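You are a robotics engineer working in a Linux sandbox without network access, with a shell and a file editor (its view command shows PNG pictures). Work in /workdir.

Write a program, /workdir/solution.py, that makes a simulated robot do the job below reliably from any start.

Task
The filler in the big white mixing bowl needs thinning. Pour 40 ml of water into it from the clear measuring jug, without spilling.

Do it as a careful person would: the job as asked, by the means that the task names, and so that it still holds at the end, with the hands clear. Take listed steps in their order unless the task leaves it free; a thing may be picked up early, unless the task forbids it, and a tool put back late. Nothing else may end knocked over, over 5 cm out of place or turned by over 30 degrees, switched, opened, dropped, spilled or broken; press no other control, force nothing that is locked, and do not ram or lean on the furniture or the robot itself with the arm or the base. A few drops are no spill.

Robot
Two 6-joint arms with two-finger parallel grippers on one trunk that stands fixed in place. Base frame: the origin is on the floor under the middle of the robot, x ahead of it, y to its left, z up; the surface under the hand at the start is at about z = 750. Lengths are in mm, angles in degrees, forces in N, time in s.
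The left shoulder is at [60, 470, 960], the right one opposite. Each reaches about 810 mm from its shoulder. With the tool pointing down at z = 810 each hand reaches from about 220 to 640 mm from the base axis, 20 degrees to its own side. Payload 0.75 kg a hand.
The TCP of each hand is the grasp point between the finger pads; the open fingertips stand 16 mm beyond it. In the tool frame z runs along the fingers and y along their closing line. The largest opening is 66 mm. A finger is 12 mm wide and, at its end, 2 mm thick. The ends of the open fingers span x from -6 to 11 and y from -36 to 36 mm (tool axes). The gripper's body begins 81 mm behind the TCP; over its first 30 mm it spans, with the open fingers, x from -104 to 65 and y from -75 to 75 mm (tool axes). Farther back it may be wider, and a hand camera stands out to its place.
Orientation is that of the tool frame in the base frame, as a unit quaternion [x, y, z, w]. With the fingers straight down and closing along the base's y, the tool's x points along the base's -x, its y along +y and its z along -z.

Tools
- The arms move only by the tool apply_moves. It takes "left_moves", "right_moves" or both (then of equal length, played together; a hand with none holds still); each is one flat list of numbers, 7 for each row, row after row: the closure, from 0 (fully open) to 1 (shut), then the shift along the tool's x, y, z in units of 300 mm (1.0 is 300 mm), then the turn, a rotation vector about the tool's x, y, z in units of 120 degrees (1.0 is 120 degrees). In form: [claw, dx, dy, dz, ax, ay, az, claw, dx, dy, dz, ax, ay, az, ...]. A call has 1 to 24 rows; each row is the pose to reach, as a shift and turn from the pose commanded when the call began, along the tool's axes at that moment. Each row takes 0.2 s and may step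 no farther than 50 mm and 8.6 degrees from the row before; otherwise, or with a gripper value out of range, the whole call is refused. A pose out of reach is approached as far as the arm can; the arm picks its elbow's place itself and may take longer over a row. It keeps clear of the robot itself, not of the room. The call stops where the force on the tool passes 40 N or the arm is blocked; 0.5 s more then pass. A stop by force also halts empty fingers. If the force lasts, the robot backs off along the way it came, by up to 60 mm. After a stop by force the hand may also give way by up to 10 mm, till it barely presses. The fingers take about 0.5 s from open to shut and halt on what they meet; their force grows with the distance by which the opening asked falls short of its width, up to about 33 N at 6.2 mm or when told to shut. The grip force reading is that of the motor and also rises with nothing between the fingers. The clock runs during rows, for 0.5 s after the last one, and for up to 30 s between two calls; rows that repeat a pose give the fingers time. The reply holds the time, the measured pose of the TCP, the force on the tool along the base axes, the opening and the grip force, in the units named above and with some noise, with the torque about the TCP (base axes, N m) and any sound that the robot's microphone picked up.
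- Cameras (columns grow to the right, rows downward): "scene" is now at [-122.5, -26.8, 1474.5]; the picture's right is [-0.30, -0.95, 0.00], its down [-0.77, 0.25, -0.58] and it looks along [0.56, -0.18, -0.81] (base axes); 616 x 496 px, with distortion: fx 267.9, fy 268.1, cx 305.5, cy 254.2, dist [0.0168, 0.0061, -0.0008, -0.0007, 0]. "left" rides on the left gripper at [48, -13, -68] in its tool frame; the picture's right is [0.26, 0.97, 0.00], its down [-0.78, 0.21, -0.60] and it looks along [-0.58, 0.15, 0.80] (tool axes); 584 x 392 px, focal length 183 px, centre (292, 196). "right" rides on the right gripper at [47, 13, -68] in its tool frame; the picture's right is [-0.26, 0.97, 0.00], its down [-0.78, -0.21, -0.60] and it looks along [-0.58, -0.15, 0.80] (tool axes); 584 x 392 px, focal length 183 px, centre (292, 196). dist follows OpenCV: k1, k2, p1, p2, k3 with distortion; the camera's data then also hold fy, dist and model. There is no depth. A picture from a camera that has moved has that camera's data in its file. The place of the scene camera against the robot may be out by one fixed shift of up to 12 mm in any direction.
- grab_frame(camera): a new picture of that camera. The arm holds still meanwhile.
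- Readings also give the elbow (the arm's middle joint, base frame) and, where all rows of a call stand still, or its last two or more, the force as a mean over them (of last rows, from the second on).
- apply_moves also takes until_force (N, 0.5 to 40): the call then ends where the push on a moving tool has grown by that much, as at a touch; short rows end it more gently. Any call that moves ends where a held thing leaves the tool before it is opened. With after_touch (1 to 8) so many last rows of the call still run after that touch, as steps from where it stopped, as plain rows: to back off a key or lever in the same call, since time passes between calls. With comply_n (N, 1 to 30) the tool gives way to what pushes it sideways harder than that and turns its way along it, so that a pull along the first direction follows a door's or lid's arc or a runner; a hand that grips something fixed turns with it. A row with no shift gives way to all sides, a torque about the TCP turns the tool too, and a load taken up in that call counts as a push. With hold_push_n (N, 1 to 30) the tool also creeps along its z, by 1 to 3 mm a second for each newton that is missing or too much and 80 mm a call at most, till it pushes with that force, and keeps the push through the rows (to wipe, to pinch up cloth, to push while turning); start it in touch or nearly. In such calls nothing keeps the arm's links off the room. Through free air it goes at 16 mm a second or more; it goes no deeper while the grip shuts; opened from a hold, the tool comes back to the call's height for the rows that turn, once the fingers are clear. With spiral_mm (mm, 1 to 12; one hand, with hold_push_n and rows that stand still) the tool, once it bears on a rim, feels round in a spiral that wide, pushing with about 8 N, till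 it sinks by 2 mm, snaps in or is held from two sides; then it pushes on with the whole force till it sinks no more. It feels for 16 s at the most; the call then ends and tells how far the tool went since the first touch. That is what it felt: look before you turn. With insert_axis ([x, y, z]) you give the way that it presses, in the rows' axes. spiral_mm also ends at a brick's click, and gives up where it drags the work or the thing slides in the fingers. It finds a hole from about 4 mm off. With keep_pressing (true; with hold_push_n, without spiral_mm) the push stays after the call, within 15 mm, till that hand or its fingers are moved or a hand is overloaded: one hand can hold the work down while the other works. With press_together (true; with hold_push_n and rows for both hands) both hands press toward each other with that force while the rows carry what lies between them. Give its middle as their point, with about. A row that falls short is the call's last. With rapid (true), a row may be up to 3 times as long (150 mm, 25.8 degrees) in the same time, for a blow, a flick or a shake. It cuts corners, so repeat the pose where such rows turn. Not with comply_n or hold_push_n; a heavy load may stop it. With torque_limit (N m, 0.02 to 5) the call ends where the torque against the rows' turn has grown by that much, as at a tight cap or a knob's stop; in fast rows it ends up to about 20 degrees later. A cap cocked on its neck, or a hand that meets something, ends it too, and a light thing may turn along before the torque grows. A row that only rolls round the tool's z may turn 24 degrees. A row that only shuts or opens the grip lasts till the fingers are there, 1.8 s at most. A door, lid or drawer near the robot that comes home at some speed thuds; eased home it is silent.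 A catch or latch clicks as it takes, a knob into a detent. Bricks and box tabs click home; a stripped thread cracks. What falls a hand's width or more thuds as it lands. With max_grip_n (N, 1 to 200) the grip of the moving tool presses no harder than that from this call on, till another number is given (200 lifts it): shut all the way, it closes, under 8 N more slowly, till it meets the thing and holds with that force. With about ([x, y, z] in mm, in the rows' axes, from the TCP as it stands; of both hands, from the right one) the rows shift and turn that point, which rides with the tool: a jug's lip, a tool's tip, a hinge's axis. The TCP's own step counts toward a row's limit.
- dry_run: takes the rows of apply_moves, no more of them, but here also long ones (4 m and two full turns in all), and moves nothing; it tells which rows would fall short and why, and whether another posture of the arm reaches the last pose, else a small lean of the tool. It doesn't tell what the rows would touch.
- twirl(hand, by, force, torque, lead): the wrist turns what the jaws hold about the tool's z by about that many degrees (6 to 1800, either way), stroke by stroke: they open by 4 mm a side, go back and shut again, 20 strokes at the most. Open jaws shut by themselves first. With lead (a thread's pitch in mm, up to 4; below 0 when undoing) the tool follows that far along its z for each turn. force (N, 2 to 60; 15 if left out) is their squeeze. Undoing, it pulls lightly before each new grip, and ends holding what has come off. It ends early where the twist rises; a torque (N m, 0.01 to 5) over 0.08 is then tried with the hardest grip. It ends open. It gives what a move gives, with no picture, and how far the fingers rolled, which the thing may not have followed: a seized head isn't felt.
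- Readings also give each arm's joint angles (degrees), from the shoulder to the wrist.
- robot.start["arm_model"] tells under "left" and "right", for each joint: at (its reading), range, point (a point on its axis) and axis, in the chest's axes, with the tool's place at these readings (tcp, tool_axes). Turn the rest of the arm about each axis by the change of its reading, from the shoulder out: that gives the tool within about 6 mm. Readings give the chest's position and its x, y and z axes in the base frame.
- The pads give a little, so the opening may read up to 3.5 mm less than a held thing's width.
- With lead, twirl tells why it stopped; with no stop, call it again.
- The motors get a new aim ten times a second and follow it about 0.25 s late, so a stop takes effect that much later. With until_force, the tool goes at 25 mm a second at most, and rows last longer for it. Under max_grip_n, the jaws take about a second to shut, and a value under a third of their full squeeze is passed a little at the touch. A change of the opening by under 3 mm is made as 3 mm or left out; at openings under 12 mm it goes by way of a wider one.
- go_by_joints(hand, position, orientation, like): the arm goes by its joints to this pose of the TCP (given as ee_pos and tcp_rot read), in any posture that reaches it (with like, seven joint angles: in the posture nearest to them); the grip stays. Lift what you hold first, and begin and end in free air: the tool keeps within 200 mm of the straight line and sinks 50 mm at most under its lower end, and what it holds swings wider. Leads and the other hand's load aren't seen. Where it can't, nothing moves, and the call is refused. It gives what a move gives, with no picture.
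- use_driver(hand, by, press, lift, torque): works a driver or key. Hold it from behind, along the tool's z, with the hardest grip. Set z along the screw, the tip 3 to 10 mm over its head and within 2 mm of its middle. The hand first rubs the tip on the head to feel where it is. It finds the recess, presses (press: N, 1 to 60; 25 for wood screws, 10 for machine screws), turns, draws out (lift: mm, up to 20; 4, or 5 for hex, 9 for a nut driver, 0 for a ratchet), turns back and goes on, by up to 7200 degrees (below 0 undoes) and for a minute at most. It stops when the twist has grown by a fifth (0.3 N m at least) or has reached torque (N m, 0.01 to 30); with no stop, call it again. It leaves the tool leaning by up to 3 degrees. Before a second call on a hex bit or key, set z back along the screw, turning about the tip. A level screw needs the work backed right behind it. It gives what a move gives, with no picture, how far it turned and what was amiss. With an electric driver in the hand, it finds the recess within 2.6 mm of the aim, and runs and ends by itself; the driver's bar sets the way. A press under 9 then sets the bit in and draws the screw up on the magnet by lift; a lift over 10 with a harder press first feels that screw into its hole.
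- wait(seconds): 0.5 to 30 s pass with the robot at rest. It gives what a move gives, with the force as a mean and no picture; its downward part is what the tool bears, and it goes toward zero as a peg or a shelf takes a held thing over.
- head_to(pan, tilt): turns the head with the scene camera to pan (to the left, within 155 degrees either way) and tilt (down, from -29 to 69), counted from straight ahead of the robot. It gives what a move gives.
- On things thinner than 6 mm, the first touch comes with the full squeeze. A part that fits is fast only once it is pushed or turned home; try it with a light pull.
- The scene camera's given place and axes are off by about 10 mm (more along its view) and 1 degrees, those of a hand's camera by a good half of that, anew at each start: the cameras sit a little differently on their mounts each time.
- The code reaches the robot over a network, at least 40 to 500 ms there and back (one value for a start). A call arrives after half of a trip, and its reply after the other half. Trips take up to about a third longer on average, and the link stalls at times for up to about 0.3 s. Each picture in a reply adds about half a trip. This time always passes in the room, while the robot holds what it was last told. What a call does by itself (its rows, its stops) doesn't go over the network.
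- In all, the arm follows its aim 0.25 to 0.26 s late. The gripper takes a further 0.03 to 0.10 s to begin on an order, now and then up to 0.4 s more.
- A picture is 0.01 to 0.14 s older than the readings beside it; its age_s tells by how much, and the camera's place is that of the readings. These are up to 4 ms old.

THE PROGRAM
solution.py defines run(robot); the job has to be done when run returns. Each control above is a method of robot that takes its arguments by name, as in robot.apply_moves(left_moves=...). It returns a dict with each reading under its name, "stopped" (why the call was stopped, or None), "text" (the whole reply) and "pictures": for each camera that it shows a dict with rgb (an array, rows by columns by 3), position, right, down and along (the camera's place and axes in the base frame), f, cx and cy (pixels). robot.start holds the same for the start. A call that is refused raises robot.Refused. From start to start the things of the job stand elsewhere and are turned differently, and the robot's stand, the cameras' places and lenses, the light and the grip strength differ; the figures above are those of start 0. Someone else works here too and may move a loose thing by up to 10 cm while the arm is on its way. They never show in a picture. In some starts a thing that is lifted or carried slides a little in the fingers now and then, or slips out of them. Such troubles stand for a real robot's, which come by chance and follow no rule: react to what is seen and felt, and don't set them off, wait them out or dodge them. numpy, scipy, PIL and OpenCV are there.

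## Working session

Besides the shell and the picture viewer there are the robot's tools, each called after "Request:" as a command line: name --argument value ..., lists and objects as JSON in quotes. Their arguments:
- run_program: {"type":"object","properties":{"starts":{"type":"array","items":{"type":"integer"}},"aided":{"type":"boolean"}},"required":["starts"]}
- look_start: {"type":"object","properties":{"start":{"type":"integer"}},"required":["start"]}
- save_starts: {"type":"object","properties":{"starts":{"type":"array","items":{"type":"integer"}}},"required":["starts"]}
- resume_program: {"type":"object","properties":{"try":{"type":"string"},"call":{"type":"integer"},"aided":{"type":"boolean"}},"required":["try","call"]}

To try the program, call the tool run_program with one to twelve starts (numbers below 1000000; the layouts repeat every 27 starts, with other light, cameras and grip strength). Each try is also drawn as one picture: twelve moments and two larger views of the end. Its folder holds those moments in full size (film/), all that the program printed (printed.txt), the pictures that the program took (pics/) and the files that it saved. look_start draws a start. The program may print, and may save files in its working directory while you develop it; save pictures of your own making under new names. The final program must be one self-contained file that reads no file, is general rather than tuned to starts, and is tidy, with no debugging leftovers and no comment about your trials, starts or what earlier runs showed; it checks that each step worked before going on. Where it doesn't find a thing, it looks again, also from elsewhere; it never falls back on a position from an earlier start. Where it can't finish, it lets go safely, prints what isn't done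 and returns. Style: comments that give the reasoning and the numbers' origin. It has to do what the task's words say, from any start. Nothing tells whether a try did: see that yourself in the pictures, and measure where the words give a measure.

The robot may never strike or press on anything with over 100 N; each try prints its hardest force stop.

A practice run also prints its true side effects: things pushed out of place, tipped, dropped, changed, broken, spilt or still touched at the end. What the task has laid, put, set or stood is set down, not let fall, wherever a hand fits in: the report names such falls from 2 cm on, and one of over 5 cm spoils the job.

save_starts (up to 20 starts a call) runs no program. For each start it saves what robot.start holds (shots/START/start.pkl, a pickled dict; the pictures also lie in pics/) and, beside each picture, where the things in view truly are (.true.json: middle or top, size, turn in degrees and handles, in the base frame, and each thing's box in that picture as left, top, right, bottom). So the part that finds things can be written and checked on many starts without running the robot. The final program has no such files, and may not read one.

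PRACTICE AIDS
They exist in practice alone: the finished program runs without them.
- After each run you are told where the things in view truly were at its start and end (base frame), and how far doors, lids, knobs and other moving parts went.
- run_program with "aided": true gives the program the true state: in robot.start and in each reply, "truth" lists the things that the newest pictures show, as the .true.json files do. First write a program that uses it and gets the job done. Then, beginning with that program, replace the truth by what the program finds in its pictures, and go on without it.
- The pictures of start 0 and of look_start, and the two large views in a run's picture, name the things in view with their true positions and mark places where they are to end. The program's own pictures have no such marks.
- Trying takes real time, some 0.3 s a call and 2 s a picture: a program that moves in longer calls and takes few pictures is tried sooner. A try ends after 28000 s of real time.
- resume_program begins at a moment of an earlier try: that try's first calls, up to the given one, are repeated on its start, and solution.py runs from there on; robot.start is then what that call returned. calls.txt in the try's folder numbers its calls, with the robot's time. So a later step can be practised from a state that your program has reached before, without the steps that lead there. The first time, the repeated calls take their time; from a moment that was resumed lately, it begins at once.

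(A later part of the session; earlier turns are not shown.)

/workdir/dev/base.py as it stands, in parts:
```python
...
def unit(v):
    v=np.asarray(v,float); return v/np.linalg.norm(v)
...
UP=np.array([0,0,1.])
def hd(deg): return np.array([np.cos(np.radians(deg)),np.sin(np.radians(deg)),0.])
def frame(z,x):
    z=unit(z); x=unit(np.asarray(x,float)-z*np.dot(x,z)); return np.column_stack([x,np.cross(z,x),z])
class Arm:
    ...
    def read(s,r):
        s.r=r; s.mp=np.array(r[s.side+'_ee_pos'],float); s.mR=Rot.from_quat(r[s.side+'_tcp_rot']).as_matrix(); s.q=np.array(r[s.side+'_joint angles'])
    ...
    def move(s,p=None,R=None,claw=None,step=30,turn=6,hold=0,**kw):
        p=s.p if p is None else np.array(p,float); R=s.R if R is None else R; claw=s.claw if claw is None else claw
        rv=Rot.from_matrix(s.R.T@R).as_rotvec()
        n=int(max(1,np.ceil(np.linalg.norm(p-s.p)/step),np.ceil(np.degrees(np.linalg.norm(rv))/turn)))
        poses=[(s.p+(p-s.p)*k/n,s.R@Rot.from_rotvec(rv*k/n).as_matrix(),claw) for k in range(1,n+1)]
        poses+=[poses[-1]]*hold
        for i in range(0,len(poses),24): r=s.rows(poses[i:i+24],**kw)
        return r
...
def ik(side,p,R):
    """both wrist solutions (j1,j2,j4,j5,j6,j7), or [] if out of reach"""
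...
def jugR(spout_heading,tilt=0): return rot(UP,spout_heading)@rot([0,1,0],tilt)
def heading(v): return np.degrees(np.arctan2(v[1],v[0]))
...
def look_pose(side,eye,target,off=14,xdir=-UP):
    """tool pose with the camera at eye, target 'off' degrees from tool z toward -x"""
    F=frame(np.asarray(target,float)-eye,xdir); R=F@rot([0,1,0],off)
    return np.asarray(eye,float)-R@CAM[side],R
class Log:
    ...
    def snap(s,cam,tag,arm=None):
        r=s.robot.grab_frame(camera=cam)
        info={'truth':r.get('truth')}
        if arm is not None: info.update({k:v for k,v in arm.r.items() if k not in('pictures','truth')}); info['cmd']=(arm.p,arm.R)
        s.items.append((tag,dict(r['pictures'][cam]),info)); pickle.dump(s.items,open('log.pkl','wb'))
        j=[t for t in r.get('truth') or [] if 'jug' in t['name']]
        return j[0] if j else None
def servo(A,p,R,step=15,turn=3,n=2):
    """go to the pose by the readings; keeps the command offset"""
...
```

View /workdir/dev/m.png

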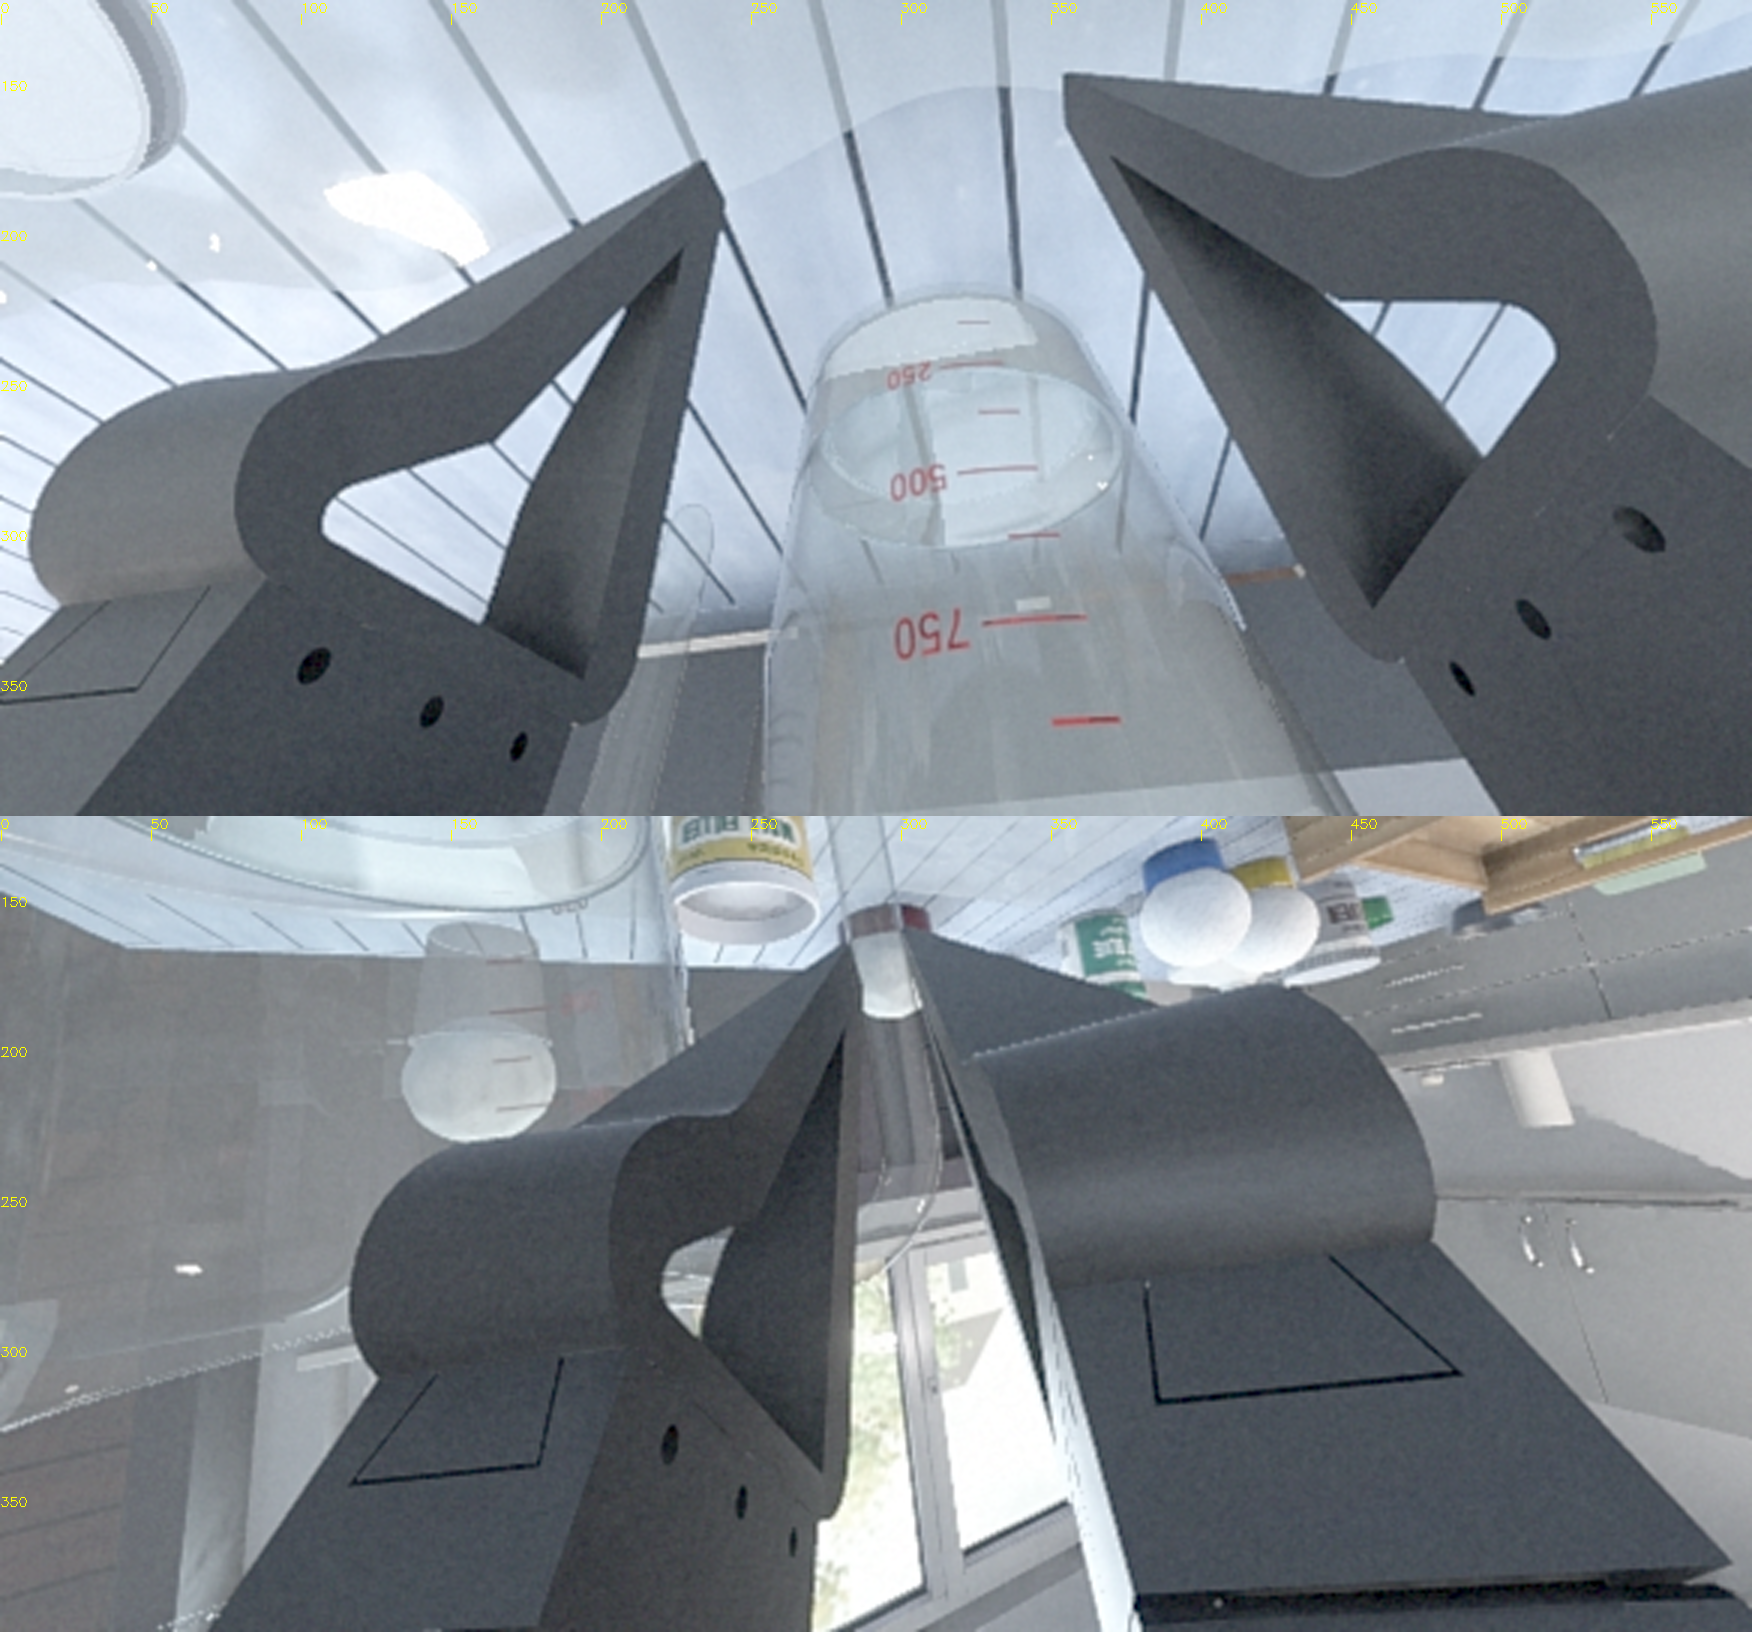

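```bash
cd /workdir; cat > dev/f2.py <<'E'
exec(open('dev/geo.py').read())
c=np.array([47.5,12.6,-68.2]); al=unit([-.577,-.153,.802]); ri=unit([-.256,.967,0]); dn=np.cross(al,ri)
def tri(a,b,sgn,w2=10.5):
    rays=[]
    for (X,Y),w in ((a,66),((b[0],b[1]-816),w2)):
        u,v=X/3,Y/3+120; d=al+(u-292)/183.4*ri+(v-196)/183.4*dn
        rays.append((c-[0,sgn*w/2,0],unit(d)))
    M=sum(np.eye(3)-np.outer(d,d) for o,d in rays); q=np.linalg.solve(M,sum((np.eye(3)-np.outer(d,d))@o for o,d in rays))
    return q*[1,sgn,1], np.linalg.norm(np.cross(q-rays[0][0],rays[0][1])).round(2)
print('L tip1',tri((705,160),(845,925),-1)); print('L tip2',tri((724,203),(857,945),-1))
print('L knee',tri((480,348),(737,1112),-1)); print('L base in',tri((585,722),(822,1520),-1))
print('L bulge base inner',tri((265,578),(622,1348),-1)); print('L bulge base outer',tri((62,603),(380,1380),-1))
print('L bulge top inner',tri((235,495),(610,1230),-1)); print('L bulge top outer',tri((30,545),(350,1300),-1))
print('R tip',tri((1064,73),(903,928),1)); print('R bulge base inner',tri((1648,397),(1052,1285),1))
print('hole',tri((314,665),(670,1444),-1))
E
python3 dev/f2.py
```

```text
L tip1 (array([ 8.36, -2.37, 20.49]), np.float64(1.41))
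L tip2 (array([ 5.53, -5.27, 12.68]), np.float64(3.61))
L knee (array([ 16.53,   3.65, -31.15]), np.float64(0.02))
L base in (array([-22.27,   6.43, -51.89]), np.float64(0.01))
L bulge base inner (array([ 17.35,   6.39, -52.08]), np.float64(0.07))
L bulge base outer (array([ 18.6 ,  22.76, -52.63]), np.float64(0.13))
L bulge top inner (array([ 24.12,   4.34, -49.26]), np.float64(0.52))
L bulge top outer (array([ 22.95,  23.36, -50.  ]), np.float64(0.29))
R tip (array([ 6.29,  1.33, 21.49]), np.float64(0.02))
R bulge base inner (array([ 16.94,   9.37, -51.88]), np.float64(0.2))
hole (array([ 11.16,   5.24, -55.4 ]), np.float64(0.0))
```

```bash
cd /workdir; cat > dev/e4.py <<'E'
G=np.array([-91.5,0,100.])
def run(robot):
    tr={t['name']:t for t in robot.start['truth']}
    L=Arm(robot,'left'); A=Arm(robot,'right'); log=Log(robot)
    D=frame([0,0,-1],[-1,0,0])
    L.move([330,380,1090],D,step=45); A.move([330,-420,1090],D,step=45)
    r=robot.head_to(pan=-4,tilt=50)
    j=log.snap('scene','scene',A) or tr['measuring jug']
    d=hd(j['yaw']); C=np.array(j['centre'])-11.5*d; C[2]=750
    rad=heading(C-[60,-470,0]); tg=C+[0,0,65]
    for tag,el,dist in (('over',55,290),):
        eye=tg+dist*(-hd(rad)*np.cos(np.radians(el))+UP*np.sin(np.radians(el)))
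        p,R=look_pose('right',eye,tg+hd(rad+90)*30,17); print(ik('right',p,R)[:1])
        A.move(p,R,step=45,turn=8,hold=2); j=log.snap('right',tag,A) or j
    d=hd(j['yaw']); C=np.array(j['centre'])-11.5*d; C[2]=750
    sh=j['yaw']+180; sg=1 if np.cos(np.radians(sh+90-rad))>0 else -1
    c,sn=np.cos(np.radians(38)),np.sin(np.radians(38)); T=frame([0,sg*c,-sn],-np.array([0,sg*sn,c]))
    Rj=jugR(sh); p=C+Rj@G; R=Rj@T; z=R[:,2]
    A.move(p-110*z+[0,0,40],R,claw=0.55,step=40,turn=7)
    for back in (110,60,35):
        servo(A,p-back*z,R,step=20,n=1); print(back,A.mp-(p-back*z),A.q,A.r['right_gripper_width']); log.snap('right',f'p{back}',A)
    A.move(p-110*z+[0,0,40],R)
E
cat dev/base.py dev/e4.py > solution.py
```

```text
(no output)
```

Request:
run_program --starts '[1,2,4,7,11,14,15,18,21,23,25,26]' --aided true

```text
start 1: the program ran to its end; ended at 21 s after 15 calls; force stops 0; side effects: none; picture: runs/006_start1/film.png
truly, at the start (base frame, mm): measuring jug middle [310.0, -30.0, 822.0], turned 109.0 degrees; plastic mixing bowl middle [625.0, -144.0, 790.0], turned -90.0 degrees; tub lid middle [507.0, 83.0, 755.0], turned -90.0 degrees; plastic spoon middle [600.0, 59.0, 758.0], turned -72.0 degrees
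truly, at the end (base frame, mm): measuring jug middle [310.0, -30.0, 822.0], turned 109.0 degrees; plastic mixing bowl middle [625.0, -144.0, 790.0], turned -90.0 degrees; tub lid middle [507.0, 83.0, 755.0], turned -90.0 degrees; wooden tray middle [525.0, 575.0, 781.0], turned -90.0 degrees
[array([ 57.32,  -2.68, 106.18,   4.53,  58.55, -14.06])]
110 [ 0.7  -0.82  0.38] [ 90.9  25.9   0.   97.2 -63.2  57.4 108.7] 30.1
60 [-0.15 -3.05 -3.14] [ 86.1  31.3   0.   95.1 -66.3  52.5 109.5] 30.1
35 [-0.38 -2.66 -3.55] [ 83.9  34.3   0.   93.2 -67.9  50.4 109.9] 30.1

start 2: the program ran to its end; ended at 22 s after 15 calls; force stops 0; side effects: none; picture: runs/006_start2/film.png
truly, at the start (base frame, mm): measuring jug middle [311.0, -82.0, 822.0], turned -75.0 degrees; plastic mixing bowl middle [625.0, -194.0, 790.0], turned -90.0 degrees; tub lid middle [507.0, 33.0, 755.0], turned -90.0 degrees
truly, at the end (base frame, mm): measuring jug middle [311.0, -82.0, 822.0], turned -75.0 degrees; plastic mixing bowl middle [625.0, -194.0, 790.0], turned -90.0 degrees; tub lid middle [507.0, 33.0, 755.0], turned -90.0 degrees; wooden tray middle [525.0, 525.0, 781.0], turned -90.0 degrees; plastic spoon middle [600.0, 9.0, 758.0], turned -72.0 degrees
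[array([ 55.86,  -7.94, 112.01,   4.63,  57.99, -14.34])]
110 [ 1.02 -0.09 -0.42] [ 81.5  -2.1   0.  139.9 -76.1  48.3 124.2] 30.0
60 [-0.94 -3.59 -2.14] [ 74.1   6.1   0.  138.4 -87.2  42.7 131.5] 30.0
35 [-1.26 -3.09 -1.15] [ 70.6  10.3   0.  136.5 -92.6  40.7 135. ] 30.0

start 4: the program ran to its end; ended at 16 s after 14 calls; force stops 0; side effects: none; picture: runs/006_start4/film.png
truly, at the start (base frame, mm): measuring jug middle [317.0, -160.0, 822.0], turned 117.0 degrees; plastic mixing bowl middle [625.0, -194.0, 790.0], turned -90.0 degrees; tub lid middle [507.0, 33.0, 755.0], turned -90.0 degrees; plastic spoon middle [600.0, 9.0, 758.0], turned -72.0 degrees
truly, at the end (base frame, mm): measuring jug middle [317.0, -160.0, 822.0], turned 117.0 degrees; plastic mixing bowl middle [625.0, -194.0, 790.0], turned -90.0 degrees; tub lid middle [507.0, 33.0, 755.0], turned -90.0 degrees; wooden tray middle [525.0, 525.0, 781.0], turned -90.0 degrees
[array([ 45.86, -21.6 , 124.81,   4.83,  58.91, -15.03])]
110 [ 0.65 -0.33  2.88] [ 89.6   0.7   0.  135.7 -77.6  46.4 121.9] 30.1
60 [ 0.05 -4.42 -0.94] [ 82.6   9.    0.  133.7 -88.1  41.1 128.8] 30.1
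35 [-1.11 -4.06  0.25] [ 79.7  13.    0.  131.5 -92.6  39.3 131.6] 30.1

start 7: the program ran to its end; ended at 20 s after 15 calls; force stops 0; side effects: none; picture: runs/006_start7/film.png
truly, at the start (base frame, mm): measuring jug middle [342.0, 77.0, 822.0], turned -96.0 degrees; plastic mixing bowl middle [625.0, -94.0, 790.0], turned -90.0 degrees; tub lid middle [507.0, 133.0, 755.0], turned -90.0 degrees
truly, at the end (base frame, mm): measuring jug middle [342.0, 77.0, 822.0], turned -96.0 degrees; plastic mixing bowl middle [625.0, -94.0, 790.0], turned -90.0 degrees; tub lid middle [507.0, 133.0, 755.0], turned -90.0 degrees; plastic spoon middle [600.0, 109.0, 758.0], turned -72.0 degrees; plastic drop sheet middle [646.0, 38.0, 752.0], its own corners [[421.0, 388.0, 764.0], [432.0, -309.0, 756.0], [857.0, -302.0, 751.0], [809.0, 383.0, 757.0]], 100% lying open
[array([ 61.6 ,  21.59,  73.08,   4.  ,  67.31, -12.69])]
110 [0.67 0.2  2.28] [ 86.4  35.2   0.   80.  -54.3  76.3 111.9] 30.1
60 [ 0.38  1.92 -0.04] [ 81.8  38.6   0.   80.8 -56.5  70.6 112.7] 30.1
35 [-0.11  1.78  0.25] [ 79.6  40.3   0.   80.8 -57.7  68.2 113.1] 30.1

start 11: the program ran to its end; ended at 19 s after 15 calls; force stops 0; side effects: none; picture: runs/006_start11/film.png
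truly, at the start (base frame, mm): measuring jug middle [369.0, 0.0, 822.0], turned -176.0 degrees; plastic mixing bowl middle [675.0, -94.0, 790.0], turned -90.0 degrees; tub lid middle [557.0, 133.0, 755.0], turned -90.0 degrees; plastic spoon middle [650.0, 109.0, 758.0], turned -72.0 degrees
truly, at the end (base frame, mm): measuring jug middle [369.0, 0.0, 822.0], turned -176.0 degrees; plastic mixing bowl middle [675.0, -94.0, 790.0], turned -90.0 degrees; tub lid middle [557.0, 133.0, 755.0], turned -90.0 degrees; plastic spoon middle [650.0, 109.0, 758.0], turned -72.0 degrees
[array([ 54.04,  10.38,  89.56,   4.25,  62.07, -13.34])]
110 [-0.04 -0.55  1.88] [  41.8    9.8    0.   123.    79.2   39.4 -114.3] 29.9
60 [-2.09 -2.15 -1.24] [  46.9   17.8    0.   118.9   86.3   35.3 -118.8] 29.9
35 [-1.92 -1.91 -0.25] [  49.2   21.7    0.   115.9   88.9   33.7 -120. ] 29.9

start 14: the program ran to its end; ended at 17 s after 15 calls; force stops 0; side effects: none; picture: runs/006_start14/film.png
truly, at the start (base frame, mm): measuring jug middle [317.0, -80.0, 822.0], turned -3.0 degrees; plastic mixing bowl middle [625.0, -194.0, 790.0], turned -90.0 degrees; tub lid middle [507.0, 33.0, 755.0], turned -90.0 degrees; plastic spoon middle [600.0, 9.0, 758.0], turned -72.0 degrees; plastic drop sheet middle [646.0, -62.0, 752.0], its own corners [[421.0, 288.0, 764.0], [432.0, -409.0, 756.0], [857.0, -402.0, 751.0], [809.0, 283.0, 757.0]], 100% lying open
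truly, at the end (base frame, mm): measuring jug middle [317.0, -80.0, 822.0], turned -3.0 degrees; plastic mixing bowl middle [625.0, -194.0, 790.0], turned -90.0 degrees; tub lid middle [507.0, 33.0, 755.0], turned -90.0 degrees; plastic spoon middle [600.0, 9.0, 758.0], turned -72.0 degrees; plastic drop sheet middle [646.0, -62.0, 752.0], its own corners [[421.0, 288.0, 764.0], [432.0, -409.0, 756.0], [857.0, -402.0, 751.0], [809.0, 283.0, 757.0]], 100% lying open; wooden tray middle [525.0, 525.0, 781.0], turned -90.0 degrees; filler tub middle [732.0, -13.0, 786.0], turned -76.0 degrees
[array([ 55.51,  -9.52, 113.67,   4.66,  57.92, -14.42])]
110 [2.05 0.45 1.38] [  23.7   13.4    0.   117.5   72.    47.5 -114.9] 30.0
60 [-1.92 -2.2  -1.04] [  28.9   20.     0.   114.9   77.8   43.1 -117.7] 30.0
35 [-0.05 -1.97 -0.45] [  31.3   23.7    0.   112.4   80.4   41.2 -118.9] 30.0

start 15: the program ran to its end; ended at 17 s after 14 calls; force stops 0; side effects: none; picture: runs/006_start15/film.png
truly, at the start (base frame, mm): measuring jug middle [426.0, -131.0, 822.0], turned 82.0 degrees; plastic mixing bowl middle [725.0, -144.0, 790.0], turned -90.0 degrees; tub lid middle [607.0, 83.0, 755.0], turned -90.0 degrees
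truly, at the end (base frame, mm): measuring jug middle [426.0, -131.0, 822.0], turned 82.0 degrees; plastic mixing bowl middle [725.0, -144.0, 790.0], turned -90.0 degrees; tub lid middle [607.0, 83.0, 755.0], turned -90.0 degrees; plastic spoon middle [700.0, 59.0, 758.0], turned -72.0 degrees; plastic drop sheet middle [746.0, -12.0, 752.0], its own corners [[521.0, 338.0, 764.0], [532.0, -359.0, 756.0], [957.0, -352.0, 751.0], [909.0, 333.0, 757.0]], 100% lying open
[array([ 39.82,  -4.24, 107.96,   4.56,  58.33, -14.14])]
110 [0.8  0.61 3.38] [ 73.4  31.6   0.   86.4 -58.4  66.9 108.7] 30.0
60 [-0.41 -2.1   1.56] [ 68.8  35.7   0.   86.2 -61.1  61.8 109.6] 30.0
35 [-0.32 -2.16  0.75] [ 66.5  38.2   0.   85.  -62.4  59.5 109.7] 30.0

start 18: the program ran to its end; ended at 20 s after 15 calls; force stops 0; side effects: none; picture: runs/006_start18/film.png
truly, at the start (base frame, mm): measuring jug middle [297.0, -91.0, 822.0], turned -96.0 degrees; plastic mixing bowl middle [625.0, -144.0, 790.0], turned -90.0 degrees; tub lid middle [507.0, 83.0, 755.0], turned -90.0 degrees; plastic spoon middle [600.0, 59.0, 758.0], turned -72.0 degrees
truly, at the end (base frame, mm): measuring jug middle [297.0, -91.0, 822.0], turned -96.0 degrees; plastic mixing bowl middle [625.0, -144.0, 790.0], turned -90.0 degrees; wooden tray middle [525.0, 575.0, 781.0], turned -90.0 degrees; tub lid middle [507.0, 83.0, 755.0], turned -90.0 degrees
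[array([ 56.24, -10.27, 114.43,   4.67,  57.91, -14.45])]
110 [0.77 0.9  1.38] [ 92.5   9.2   0.  124.  -56.2  70.3 130.4] 30.0
60 [0.18 2.82 2.16] [ 85.6  13.4   0.  125.6 -62.1  63.2 133.2] 30.0
35 [0.69 3.48 2.85] [ 82.1  15.8   0.  125.9 -65.7  59.9 134.9] 30.0

start 21: the program ran to its end; ended at 23 s after 16 calls; force stops 0; side effects: none; picture: runs/006_start21/film.png
truly, at the start (base frame, mm): measuring jug middle [451.0, 78.0, 822.0], turned 135.0 degrees; plastic mixing bowl middle [693.0, -120.0, 790.0], turned -135.0 degrees
truly, at the end (base frame, mm): measuring jug middle [451.0, 78.0, 822.0], turned 135.0 degrees; plastic mixing bowl middle [693.0, -120.0, 790.0], turned -135.0 degrees
[array([ 52.15,  32.19,  55.79,   3.79,  73.97, -12.07])]
110 [ 1.26 -0.08  2.38] [ 69.4  29.8   0.   89.8 -61.6  22.   75.4] 30.1
60 [-1.1  -0.44 -0.94] [ 67.7  39.    0.   80.3 -58.9  20.7  71.4] 30.1
35 [-0.43 -0.87 -0.75] [ 66.7  43.7   0.   74.4 -55.6  20.7  67.5] 30.1

start 23: the program ran to its end; ended at 22 s after 15 calls; force stops 0; side effects: none; picture: runs/006_start23/film.png
truly, at the start (base frame, mm): measuring jug middle [395.0, -144.0, 822.0], turned -94.0 degrees; plastic mixing bowl middle [675.0, -94.0, 790.0], turned -90.0 degrees; tub lid middle [557.0, 133.0, 755.0], turned -90.0 degrees
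truly, at the end (base frame, mm): measuring jug middle [395.0, -144.0, 822.0], turned -94.0 degrees; plastic mixing bowl middle [675.0, -94.0, 790.0], turned -90.0 degrees
[array([ 42.91,  -6.8 , 110.79,   4.61,  58.07, -14.28])]
110 [0.75 0.86 1.68] [ 71.9   1.8   0.  134.2 -69.5  54.7 124.9] 30.0
60 [-2.65 -2.49 -1.94] [ 64.5   8.8   0.  134.  -78.6  48.2 130.4] 30.0
35 [-2.41 -1.42 -1.45] [ 61.   12.6   0.  132.6 -83.4  45.8 133.3] 30.0

start 25: the program ran to its end; ended at 21 s after 16 calls; force stops 0; side effects: none; picture: runs/006_start25/film.png
truly, at the start (base frame, mm): measuring jug middle [393.0, -158.0, 822.0], turned 85.0 degrees; plastic mixing bowl middle [675.0, -144.0, 790.0], turned -90.0 degrees; tub lid middle [557.0, 83.0, 755.0], turned -90.0 degrees
truly, at the end (base frame, mm): measuring jug middle [393.0, -158.0, 822.0], turned 85.0 degrees; plastic mixing bowl middle [675.0, -144.0, 790.0], turned -90.0 degrees; tub lid middle [557.0, 83.0, 755.0], turned -90.0 degrees; plastic spoon middle [650.0, 59.0, 758.0], turned -72.0 degrees; plastic drop sheet middle [696.0, -12.0, 752.0], its own corners [[471.0, 338.0, 764.0], [482.0, -359.0, 756.0], [907.0, -352.0, 751.0], [859.0, 333.0, 757.0]], 100% lying open; wooden tray middle [575.0, 575.0, 781.0], turned -90.0 degrees
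[array([ 39.7 , -12.05, 116.22,   4.7 ,  57.91, -14.54])]
110 [0.08 0.15 1.48] [ 76.9  23.9   0.  100.4 -60.6  63.9 114.6] 30.0
60 [-0.77 -3.22 -2.64] [ 71.6  28.5   0.  100.3 -64.4  58.4 116.3] 30.0
35 [ 0.6   0.6  -0.75] [ 69.1  31.3   0.   98.6 -66.2  55.9 116.9] 30.0

start 26: the program ran to its end; ended at 21 s after 15 calls; force stops 0; side effects: none; picture: runs/006_start26/film.png
truly, at the start (base frame, mm): measuring jug middle [304.0, 39.0, 822.0], turned -82.0 degrees; plastic mixing bowl middle [625.0, -94.0, 790.0], turned -90.0 degrees; tub lid middle [507.0, 133.0, 755.0], turned -90.0 degrees
truly, at the end (base frame, mm): measuring jug middle [304.0, 39.0, 822.0], turned -82.0 degrees; plastic mixing bowl middle [625.0, -94.0, 790.0], turned -90.0 degrees; tub lid middle [507.0, 133.0, 755.0], turned -90.0 degrees; plastic spoon middle [600.0, 109.0, 758.0], turned -72.0 degrees; wooden tray middle [525.0, 625.0, 781.0], turned -90.0 degrees
[array([ 63.32,  11.24,  88.37,   4.23,  62.4 , -13.29])]
110 [0.5  0.59 0.18] [ 88.   19.8   0.  107.4 -62.3  61.3 116.8] 30.1
60 [-1.61 -2.1  -0.74] [ 82.7  24.5   0.  106.9 -66.5  55.9 118.3] 30.1
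35 [-1.82 -1.34 -0.75] [ 80.1  27.4   0.  105.7 -68.8  53.5 119.2] 30.1
```

```bash
cd /workdir; ls; ls dev runs; cat dev/base.py; cat dev/geo.py; cat dev/e4.py
```

```text
dev
pics
runs
shots
solution.py
start0
dev:
base.py
crop.py
e1.py
e2.py
e3.py
e4.py
f1.py
f2.py
g1.py
g2.py
geo.py
grid0.png
grid1.png
grid2.png
m.png
mont.py
shape.pkl
summ.py
t1.py
t2.py
z.png
z1.png
zoom.py

runs:
003_start0
004_start0
004_start12
005_start0
006_start1
006_start11
006_start14
006_start15
006_start18
006_start2
006_start21
006_start23
006_start25
006_start26
006_start4
006_start7
import numpy as np, cv2, pickle, time
from scipy.spatial.transform import Rotation as Rot
np.set_printoptions(precision=2, suppress=True, linewidth=160)
def unit(v):
    v=np.asarray(v,float); return v/np.linalg.norm(v)
def rot(axis,deg): return Rot.from_rotvec(unit(axis)*np.radians(deg)).as_matrix()
UP=np.array([0,0,1.])
def hd(deg): return np.array([np.cos(np.radians(deg)),np.sin(np.radians(deg)),0.])
def frame(z,x):
    z=unit(z); x=unit(np.asarray(x,float)-z*np.dot(x,z)); return np.column_stack([x,np.cross(z,x),z])
class Arm:
    def __init__(s,robot,side):
        s.robot=robot; s.side=side; s.read(robot.start); s.p,s.R=s.mp.copy(),s.mR.copy(); s.claw=0.
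    def read(s,r):
        s.r=r; s.mp=np.array(r[s.side+'_ee_pos'],float); s.mR=Rot.from_quat(r[s.side+'_tcp_rot']).as_matrix(); s.q=np.array(r[s.side+'_joint angles'])
    def rows(s,poses,**kw):
        out=[]
        for p,R,c in poses:
            out+= [c]+list(s.R.T@(p-s.p)/300)+list(np.degrees(Rot.from_matrix(s.R.T@R).as_rotvec())/120)
        r=s.robot.apply_moves(**{s.side+'_moves':[float(v) for v in out]},**kw)
        s.read(r); s.p,s.R,s.claw=poses[-1]
        if r['stopped']: print('STOP',r['stopped'])
        return r
    def move(s,p=None,R=None,claw=None,step=30,turn=6,hold=0,**kw):
        p=s.p if p is None else np.array(p,float); R=s.R if R is None else R; claw=s.claw if claw is None else claw
        rv=Rot.from_matrix(s.R.T@R).as_rotvec()
        n=int(max(1,np.ceil(np.linalg.norm(p-s.p)/step),np.ceil(np.degrees(np.linalg.norm(rv))/turn)))
        poses=[(s.p+(p-s.p)*k/n,s.R@Rot.from_rotvec(rv*k/n).as_matrix(),claw) for k in range(1,n+1)]
        poses+=[poses[-1]]*hold
        for i in range(0,len(poses),24): r=s.rows(poses[i:i+24],**kw)
        return r
    def err(s):
        return s.mp-s.p, np.degrees(Rot.from_matrix(s.mR@s.R.T).as_rotvec())
def ik(side,p,R):
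    """both wrist solutions (j1,j2,j4,j5,j6,j7), or [] if out of reach"""
    sg=1 if side=='right' else -1
    w=p-199.8*R[:,2]-np.array([60,-470*sg,960.])
    h=np.degrees(np.arctan2(w[1],w[0])); r=np.hypot(w[0],w[1]); D=np.hypot(r,w[2]); a,b=305.9,300.
    c=(D*D-a*a-b*b)/(2*a*b)
    if c>=1: return []
    e=np.arccos(c); up=np.arctan2(r,w[2])-np.arctan2(b*np.sin(e),a+b*np.cos(e))
    j2=np.degrees(up)-11.31; j4=np.degrees(e)+11.31
    F=rot(UP,h)@rot([0,1,0],j2+j4)      # forearm frame, z along forearm
    M=F.T@R
    out=[]
    j5,j6,j7=Rot.from_matrix(M).as_euler('ZYZ',degrees=True)
    wrap=lambda x:(x+180)%360-180
    for q in ((j5,j6,j7),(wrap(j5+180),-j6,wrap(j7+180))):
        out.append(np.array([h*sg,j2,j4,q[0]*sg,q[1],q[2]*sg]))
    return out
LIM=np.array([[-175,175],[-104,70],[2,178],[-175,175],[-105,126],[-175,175.]])
def jugR(spout_heading,tilt=0): return rot(UP,spout_heading)@rot([0,1,0],tilt)
def heading(v): return np.degrees(np.arctan2(v[1],v[0]))
CAM={'left':np.array([48,-13,-68.]),'right':np.array([47,13,-68.])}
def look_pose(side,eye,target,off=14,xdir=-UP):
    """tool pose with the camera at eye, target 'off' degrees from tool z toward -x"""
    F=frame(np.asarray(target,float)-eye,xdir); R=F@rot([0,1,0],off)
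    return np.asarray(eye,float)-R@CAM[side],R
class Log:
    def __init__(s,robot): s.robot=robot; s.items=[]
    def snap(s,cam,tag,arm=None):
        r=s.robot.grab_frame(camera=cam)
        info={'truth':r.get('truth')}
        if arm is not None: info.update({k:v for k,v in arm.r.items() if k not in('pictures','truth')}); info['cmd']=(arm.p,arm.R)
        s.items.append((tag,dict(r['pictures'][cam]),info)); pickle.dump(s.items,open('log.pkl','wb'))
        j=[t for t in r.get('truth') or [] if 'jug' in t['name']]
        return j[0] if j else None
def servo(A,p,R,step=15,turn=3,n=2):
    """go to the pose by the readings; keeps the command offset"""
    off=getattr(A,'off',np.zeros(3)); Ro=getattr(A,'Ro',np.eye(3))
    A.move(p+off,Ro@R,step=step,turn=turn,hold=2)
    for i in range(n):
        e=p-A.mp; w=Rot.from_matrix(R@A.mR.T).as_rotvec()
        if np.linalg.norm(e)<5 and np.degrees(np.linalg.norm(w))<1: break
        off=off+0.8*e; Ro=Rot.from_rotvec(0.8*w).as_matrix()@Ro
        A.move(p+off,Ro@R,step=5,turn=1,hold=2)
    A.off,A.Ro=off,Ro
exec(open('dev/base.py').read())
from scipy.optimize import least_squares
from scipy import ndimage as ndi
def load(run):
    return {t:(p,r) for t,p,r in pickle.load(open(f'runs/{run}/log.pkl','rb'))}
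SH=dict(r0=47.,r1=60.,wall=1.5,floor=3.,sp=13.,spw=32.,spz=120.,spe=1.5,spp=1.5,drop=0.,a0=68.,a1=86.,b0=68.,b1=79.,
   z1=21.,z2=38.,z3=54.,z4=69.,z5=84.,z6=98.,z7=111.,z8=124.,zb=1.,rb=46.)
def rad(S,phi,z):
    phi=(np.asarray(phi,float)+180)%360-180
    w=np.clip(1-np.abs(phi)/S['spw'],0,1); w=(w*w*(3-2*w))**(S['spe']/1.5)
    return S['r0']+(S['r1']-S['r0'])*z/145+S['sp']*w*np.clip((z-S['spz'])/(145-S['spz']),0,1)**S['spp']
def pt(S,phi,z,dr=0):
    phi,z=np.broadcast_arrays(np.asarray(phi,float),np.asarray(z,float)); r=rad(S,phi,z)+dr
    return np.stack([r*np.cos(np.radians(phi)),r*np.sin(np.radians(phi)),z],-1)
def proj(Rt,P):
    Q=P@Rt[0].T+Rt[1]; return Q[...,:2]/Q[...,2:]*183.4+[291.5,195.5]
def vec2(x): return Rot.from_rotvec(x[:3]).as_matrix(),x[3:6]
def init_pose(p,truth,tilt=0):
    j=[t for t in truth if 'jug' in t['name']][0]
    Rj=jugR(j['yaw']+180,tilt); C=np.array(j['centre'])-Rj@[-11.5,0,72.5]
    M=np.array([p['right'],p['down'],p['along']]); u,_,v=np.linalg.svd(M); M=u@v
    return np.r_[Rot.from_matrix(M@Rj).as_rotvec(),M@(C-p['position'])]
def redmap(rgb):
    f=rgb.astype(np.float32); r=f[...,0]-(f[...,1]+f[...,2])/2
    return r-cv2.medianBlur(np.clip(r+128,0,255).astype(np.uint8),11).astype(np.float32)+128
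def show(ims,name='dev/m.png',n=3):
    while len(ims)%n: ims.append(np.zeros_like(ims[0]))
    cv2.imwrite(name,np.vstack([np.hstack(ims[i:i+n]) for i in range(0,len(ims),n)]))
def overlay(rgb,uvs,box=None,size=600,cols=None,flip=True,enh=False):
    allp=np.vstack(uvs)
    if box is None:
        ok=(allp[:,0]>0)&(allp[:,0]<rgb.shape[1])&(allp[:,1]>0)&(allp[:,1]<rgb.shape[0]); a=allp[ok]
        c=(a.min(0)+a.max(0))/2; h=(a.max(0)-a.min(0)).max()/2+10
    else: c=np.array(box[:2]); h=box[2]
    s=size/(2*h)*(-1 if flip else 1); M=np.array([[s,0,size/2-s*c[0]],[0,s,size/2-s*c[1]]])
    im=cv2.warpAffine(cv2.cvtColor(rgb,cv2.COLOR_RGB2BGR),M,(size,size),flags=cv2.INTER_CUBIC)
    if enh: im=np.clip(128+3*(im.astype(np.float32)-cv2.GaussianBlur(im,(0,0),25)),0,255).astype(np.uint8)
    for i,uv in enumerate(uvs):
        col=(cols or [(0,255,255),(0,255,0),(255,0,255),(0,128,255),(255,255,0),(255,0,0),(0,0,255)])[i%7]
        for q in uv@M[:,:2].T+M[:,2]:
            if np.abs(q).max()<5000: cv2.circle(im,(int(q[0]*16),int(q[1]*16)),16,col,-1,cv2.LINE_AA,4)
    return im
def sil(S,Rt,z,side,dr=0):
    c=-Rt[0].T@Rt[1]; k=(S['r1']-S['r0'])/145; d=np.hypot(c[0],c[1])
    a=np.degrees(np.arccos(np.clip((S['r0']+dr+k*c[2])/d,-1,1)))
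    phi=np.radians(heading(c)+side*a); r=S['r0']+dr+k*z
    return np.stack([r*np.cos(phi),r*np.sin(phi),z],-1)
def circ(r,z,phi): return np.stack([r*np.cos(np.radians(phi)),r*np.sin(np.radians(phi)),np.full(len(phi),z)],-1)
def cdist(curve,pts):
    a,b=curve[:-1],curve[1:]; d=b-a; out=[]
    for q in pts:
        t=np.clip(((q-a)*d).sum(1)/(d*d).sum(1).clip(1e-9),0,1); e=q-a-t[:,None]*d; n=np.linalg.norm(e,axis=1); i=n.argmin()
        out.append(n[i]*np.sign(d[i,0]*e[i,1]-d[i,1]*e[i,0]))
    return np.array(out)
G=np.array([-91.5,0,100.])
def run(robot):
    tr={t['name']:t for t in robot.start['truth']}
    L=Arm(robot,'left'); A=Arm(robot,'right'); log=Log(robot)
    D=frame([0,0,-1],[-1,0,0])
    L.move([330,380,1090],D,step=45); A.move([330,-420,1090],D,step=45)
    r=robot.head_to(pan=-4,tilt=50)
    j=log.snap('scene','scene',A) or tr['measuring jug']
    d=hd(j['yaw']); C=np.array(j['centre'])-11.5*d; C[2]=750
    rad=heading(C-[60,-470,0]); tg=C+[0,0,65]
    for tag,el,dist in (('over',55,290),):
        eye=tg+dist*(-hd(rad)*np.cos(np.radians(el))+UP*np.sin(np.radians(el)))
        p,R=look_pose('right',eye,tg+hd(rad+90)*30,17); print(ik('right',p,R)[:1])
        A.move(p,R,step=45,turn=8,hold=2); j=log.snap('right',tag,A) or j
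    d=hd(j['yaw']); C=np.array(j['centre'])-11.5*d; C[2]=750
    sh=j['yaw']+180; sg=1 if np.cos(np.radians(sh+90-rad))>0 else -1
    c,sn=np.cos(np.radians(38)),np.sin(np.radians(38)); T=frame([0,sg*c,-sn],-np.array([0,sg*sn,c]))
    Rj=jugR(sh); p=C+Rj@G; R=Rj@T; z=R[:,2]
    A.move(p-110*z+[0,0,40],R,claw=0.55,step=40,turn=7)
    for back in (110,60,35):
        servo(A,p-back*z,R,step=20,n=1); print(back,A.mp-(p-back*z),A.q,A.r['right_gripper_width']); log.snap('right',f'p{back}',A)
    A.move(p-110*z+[0,0,40],R)
```

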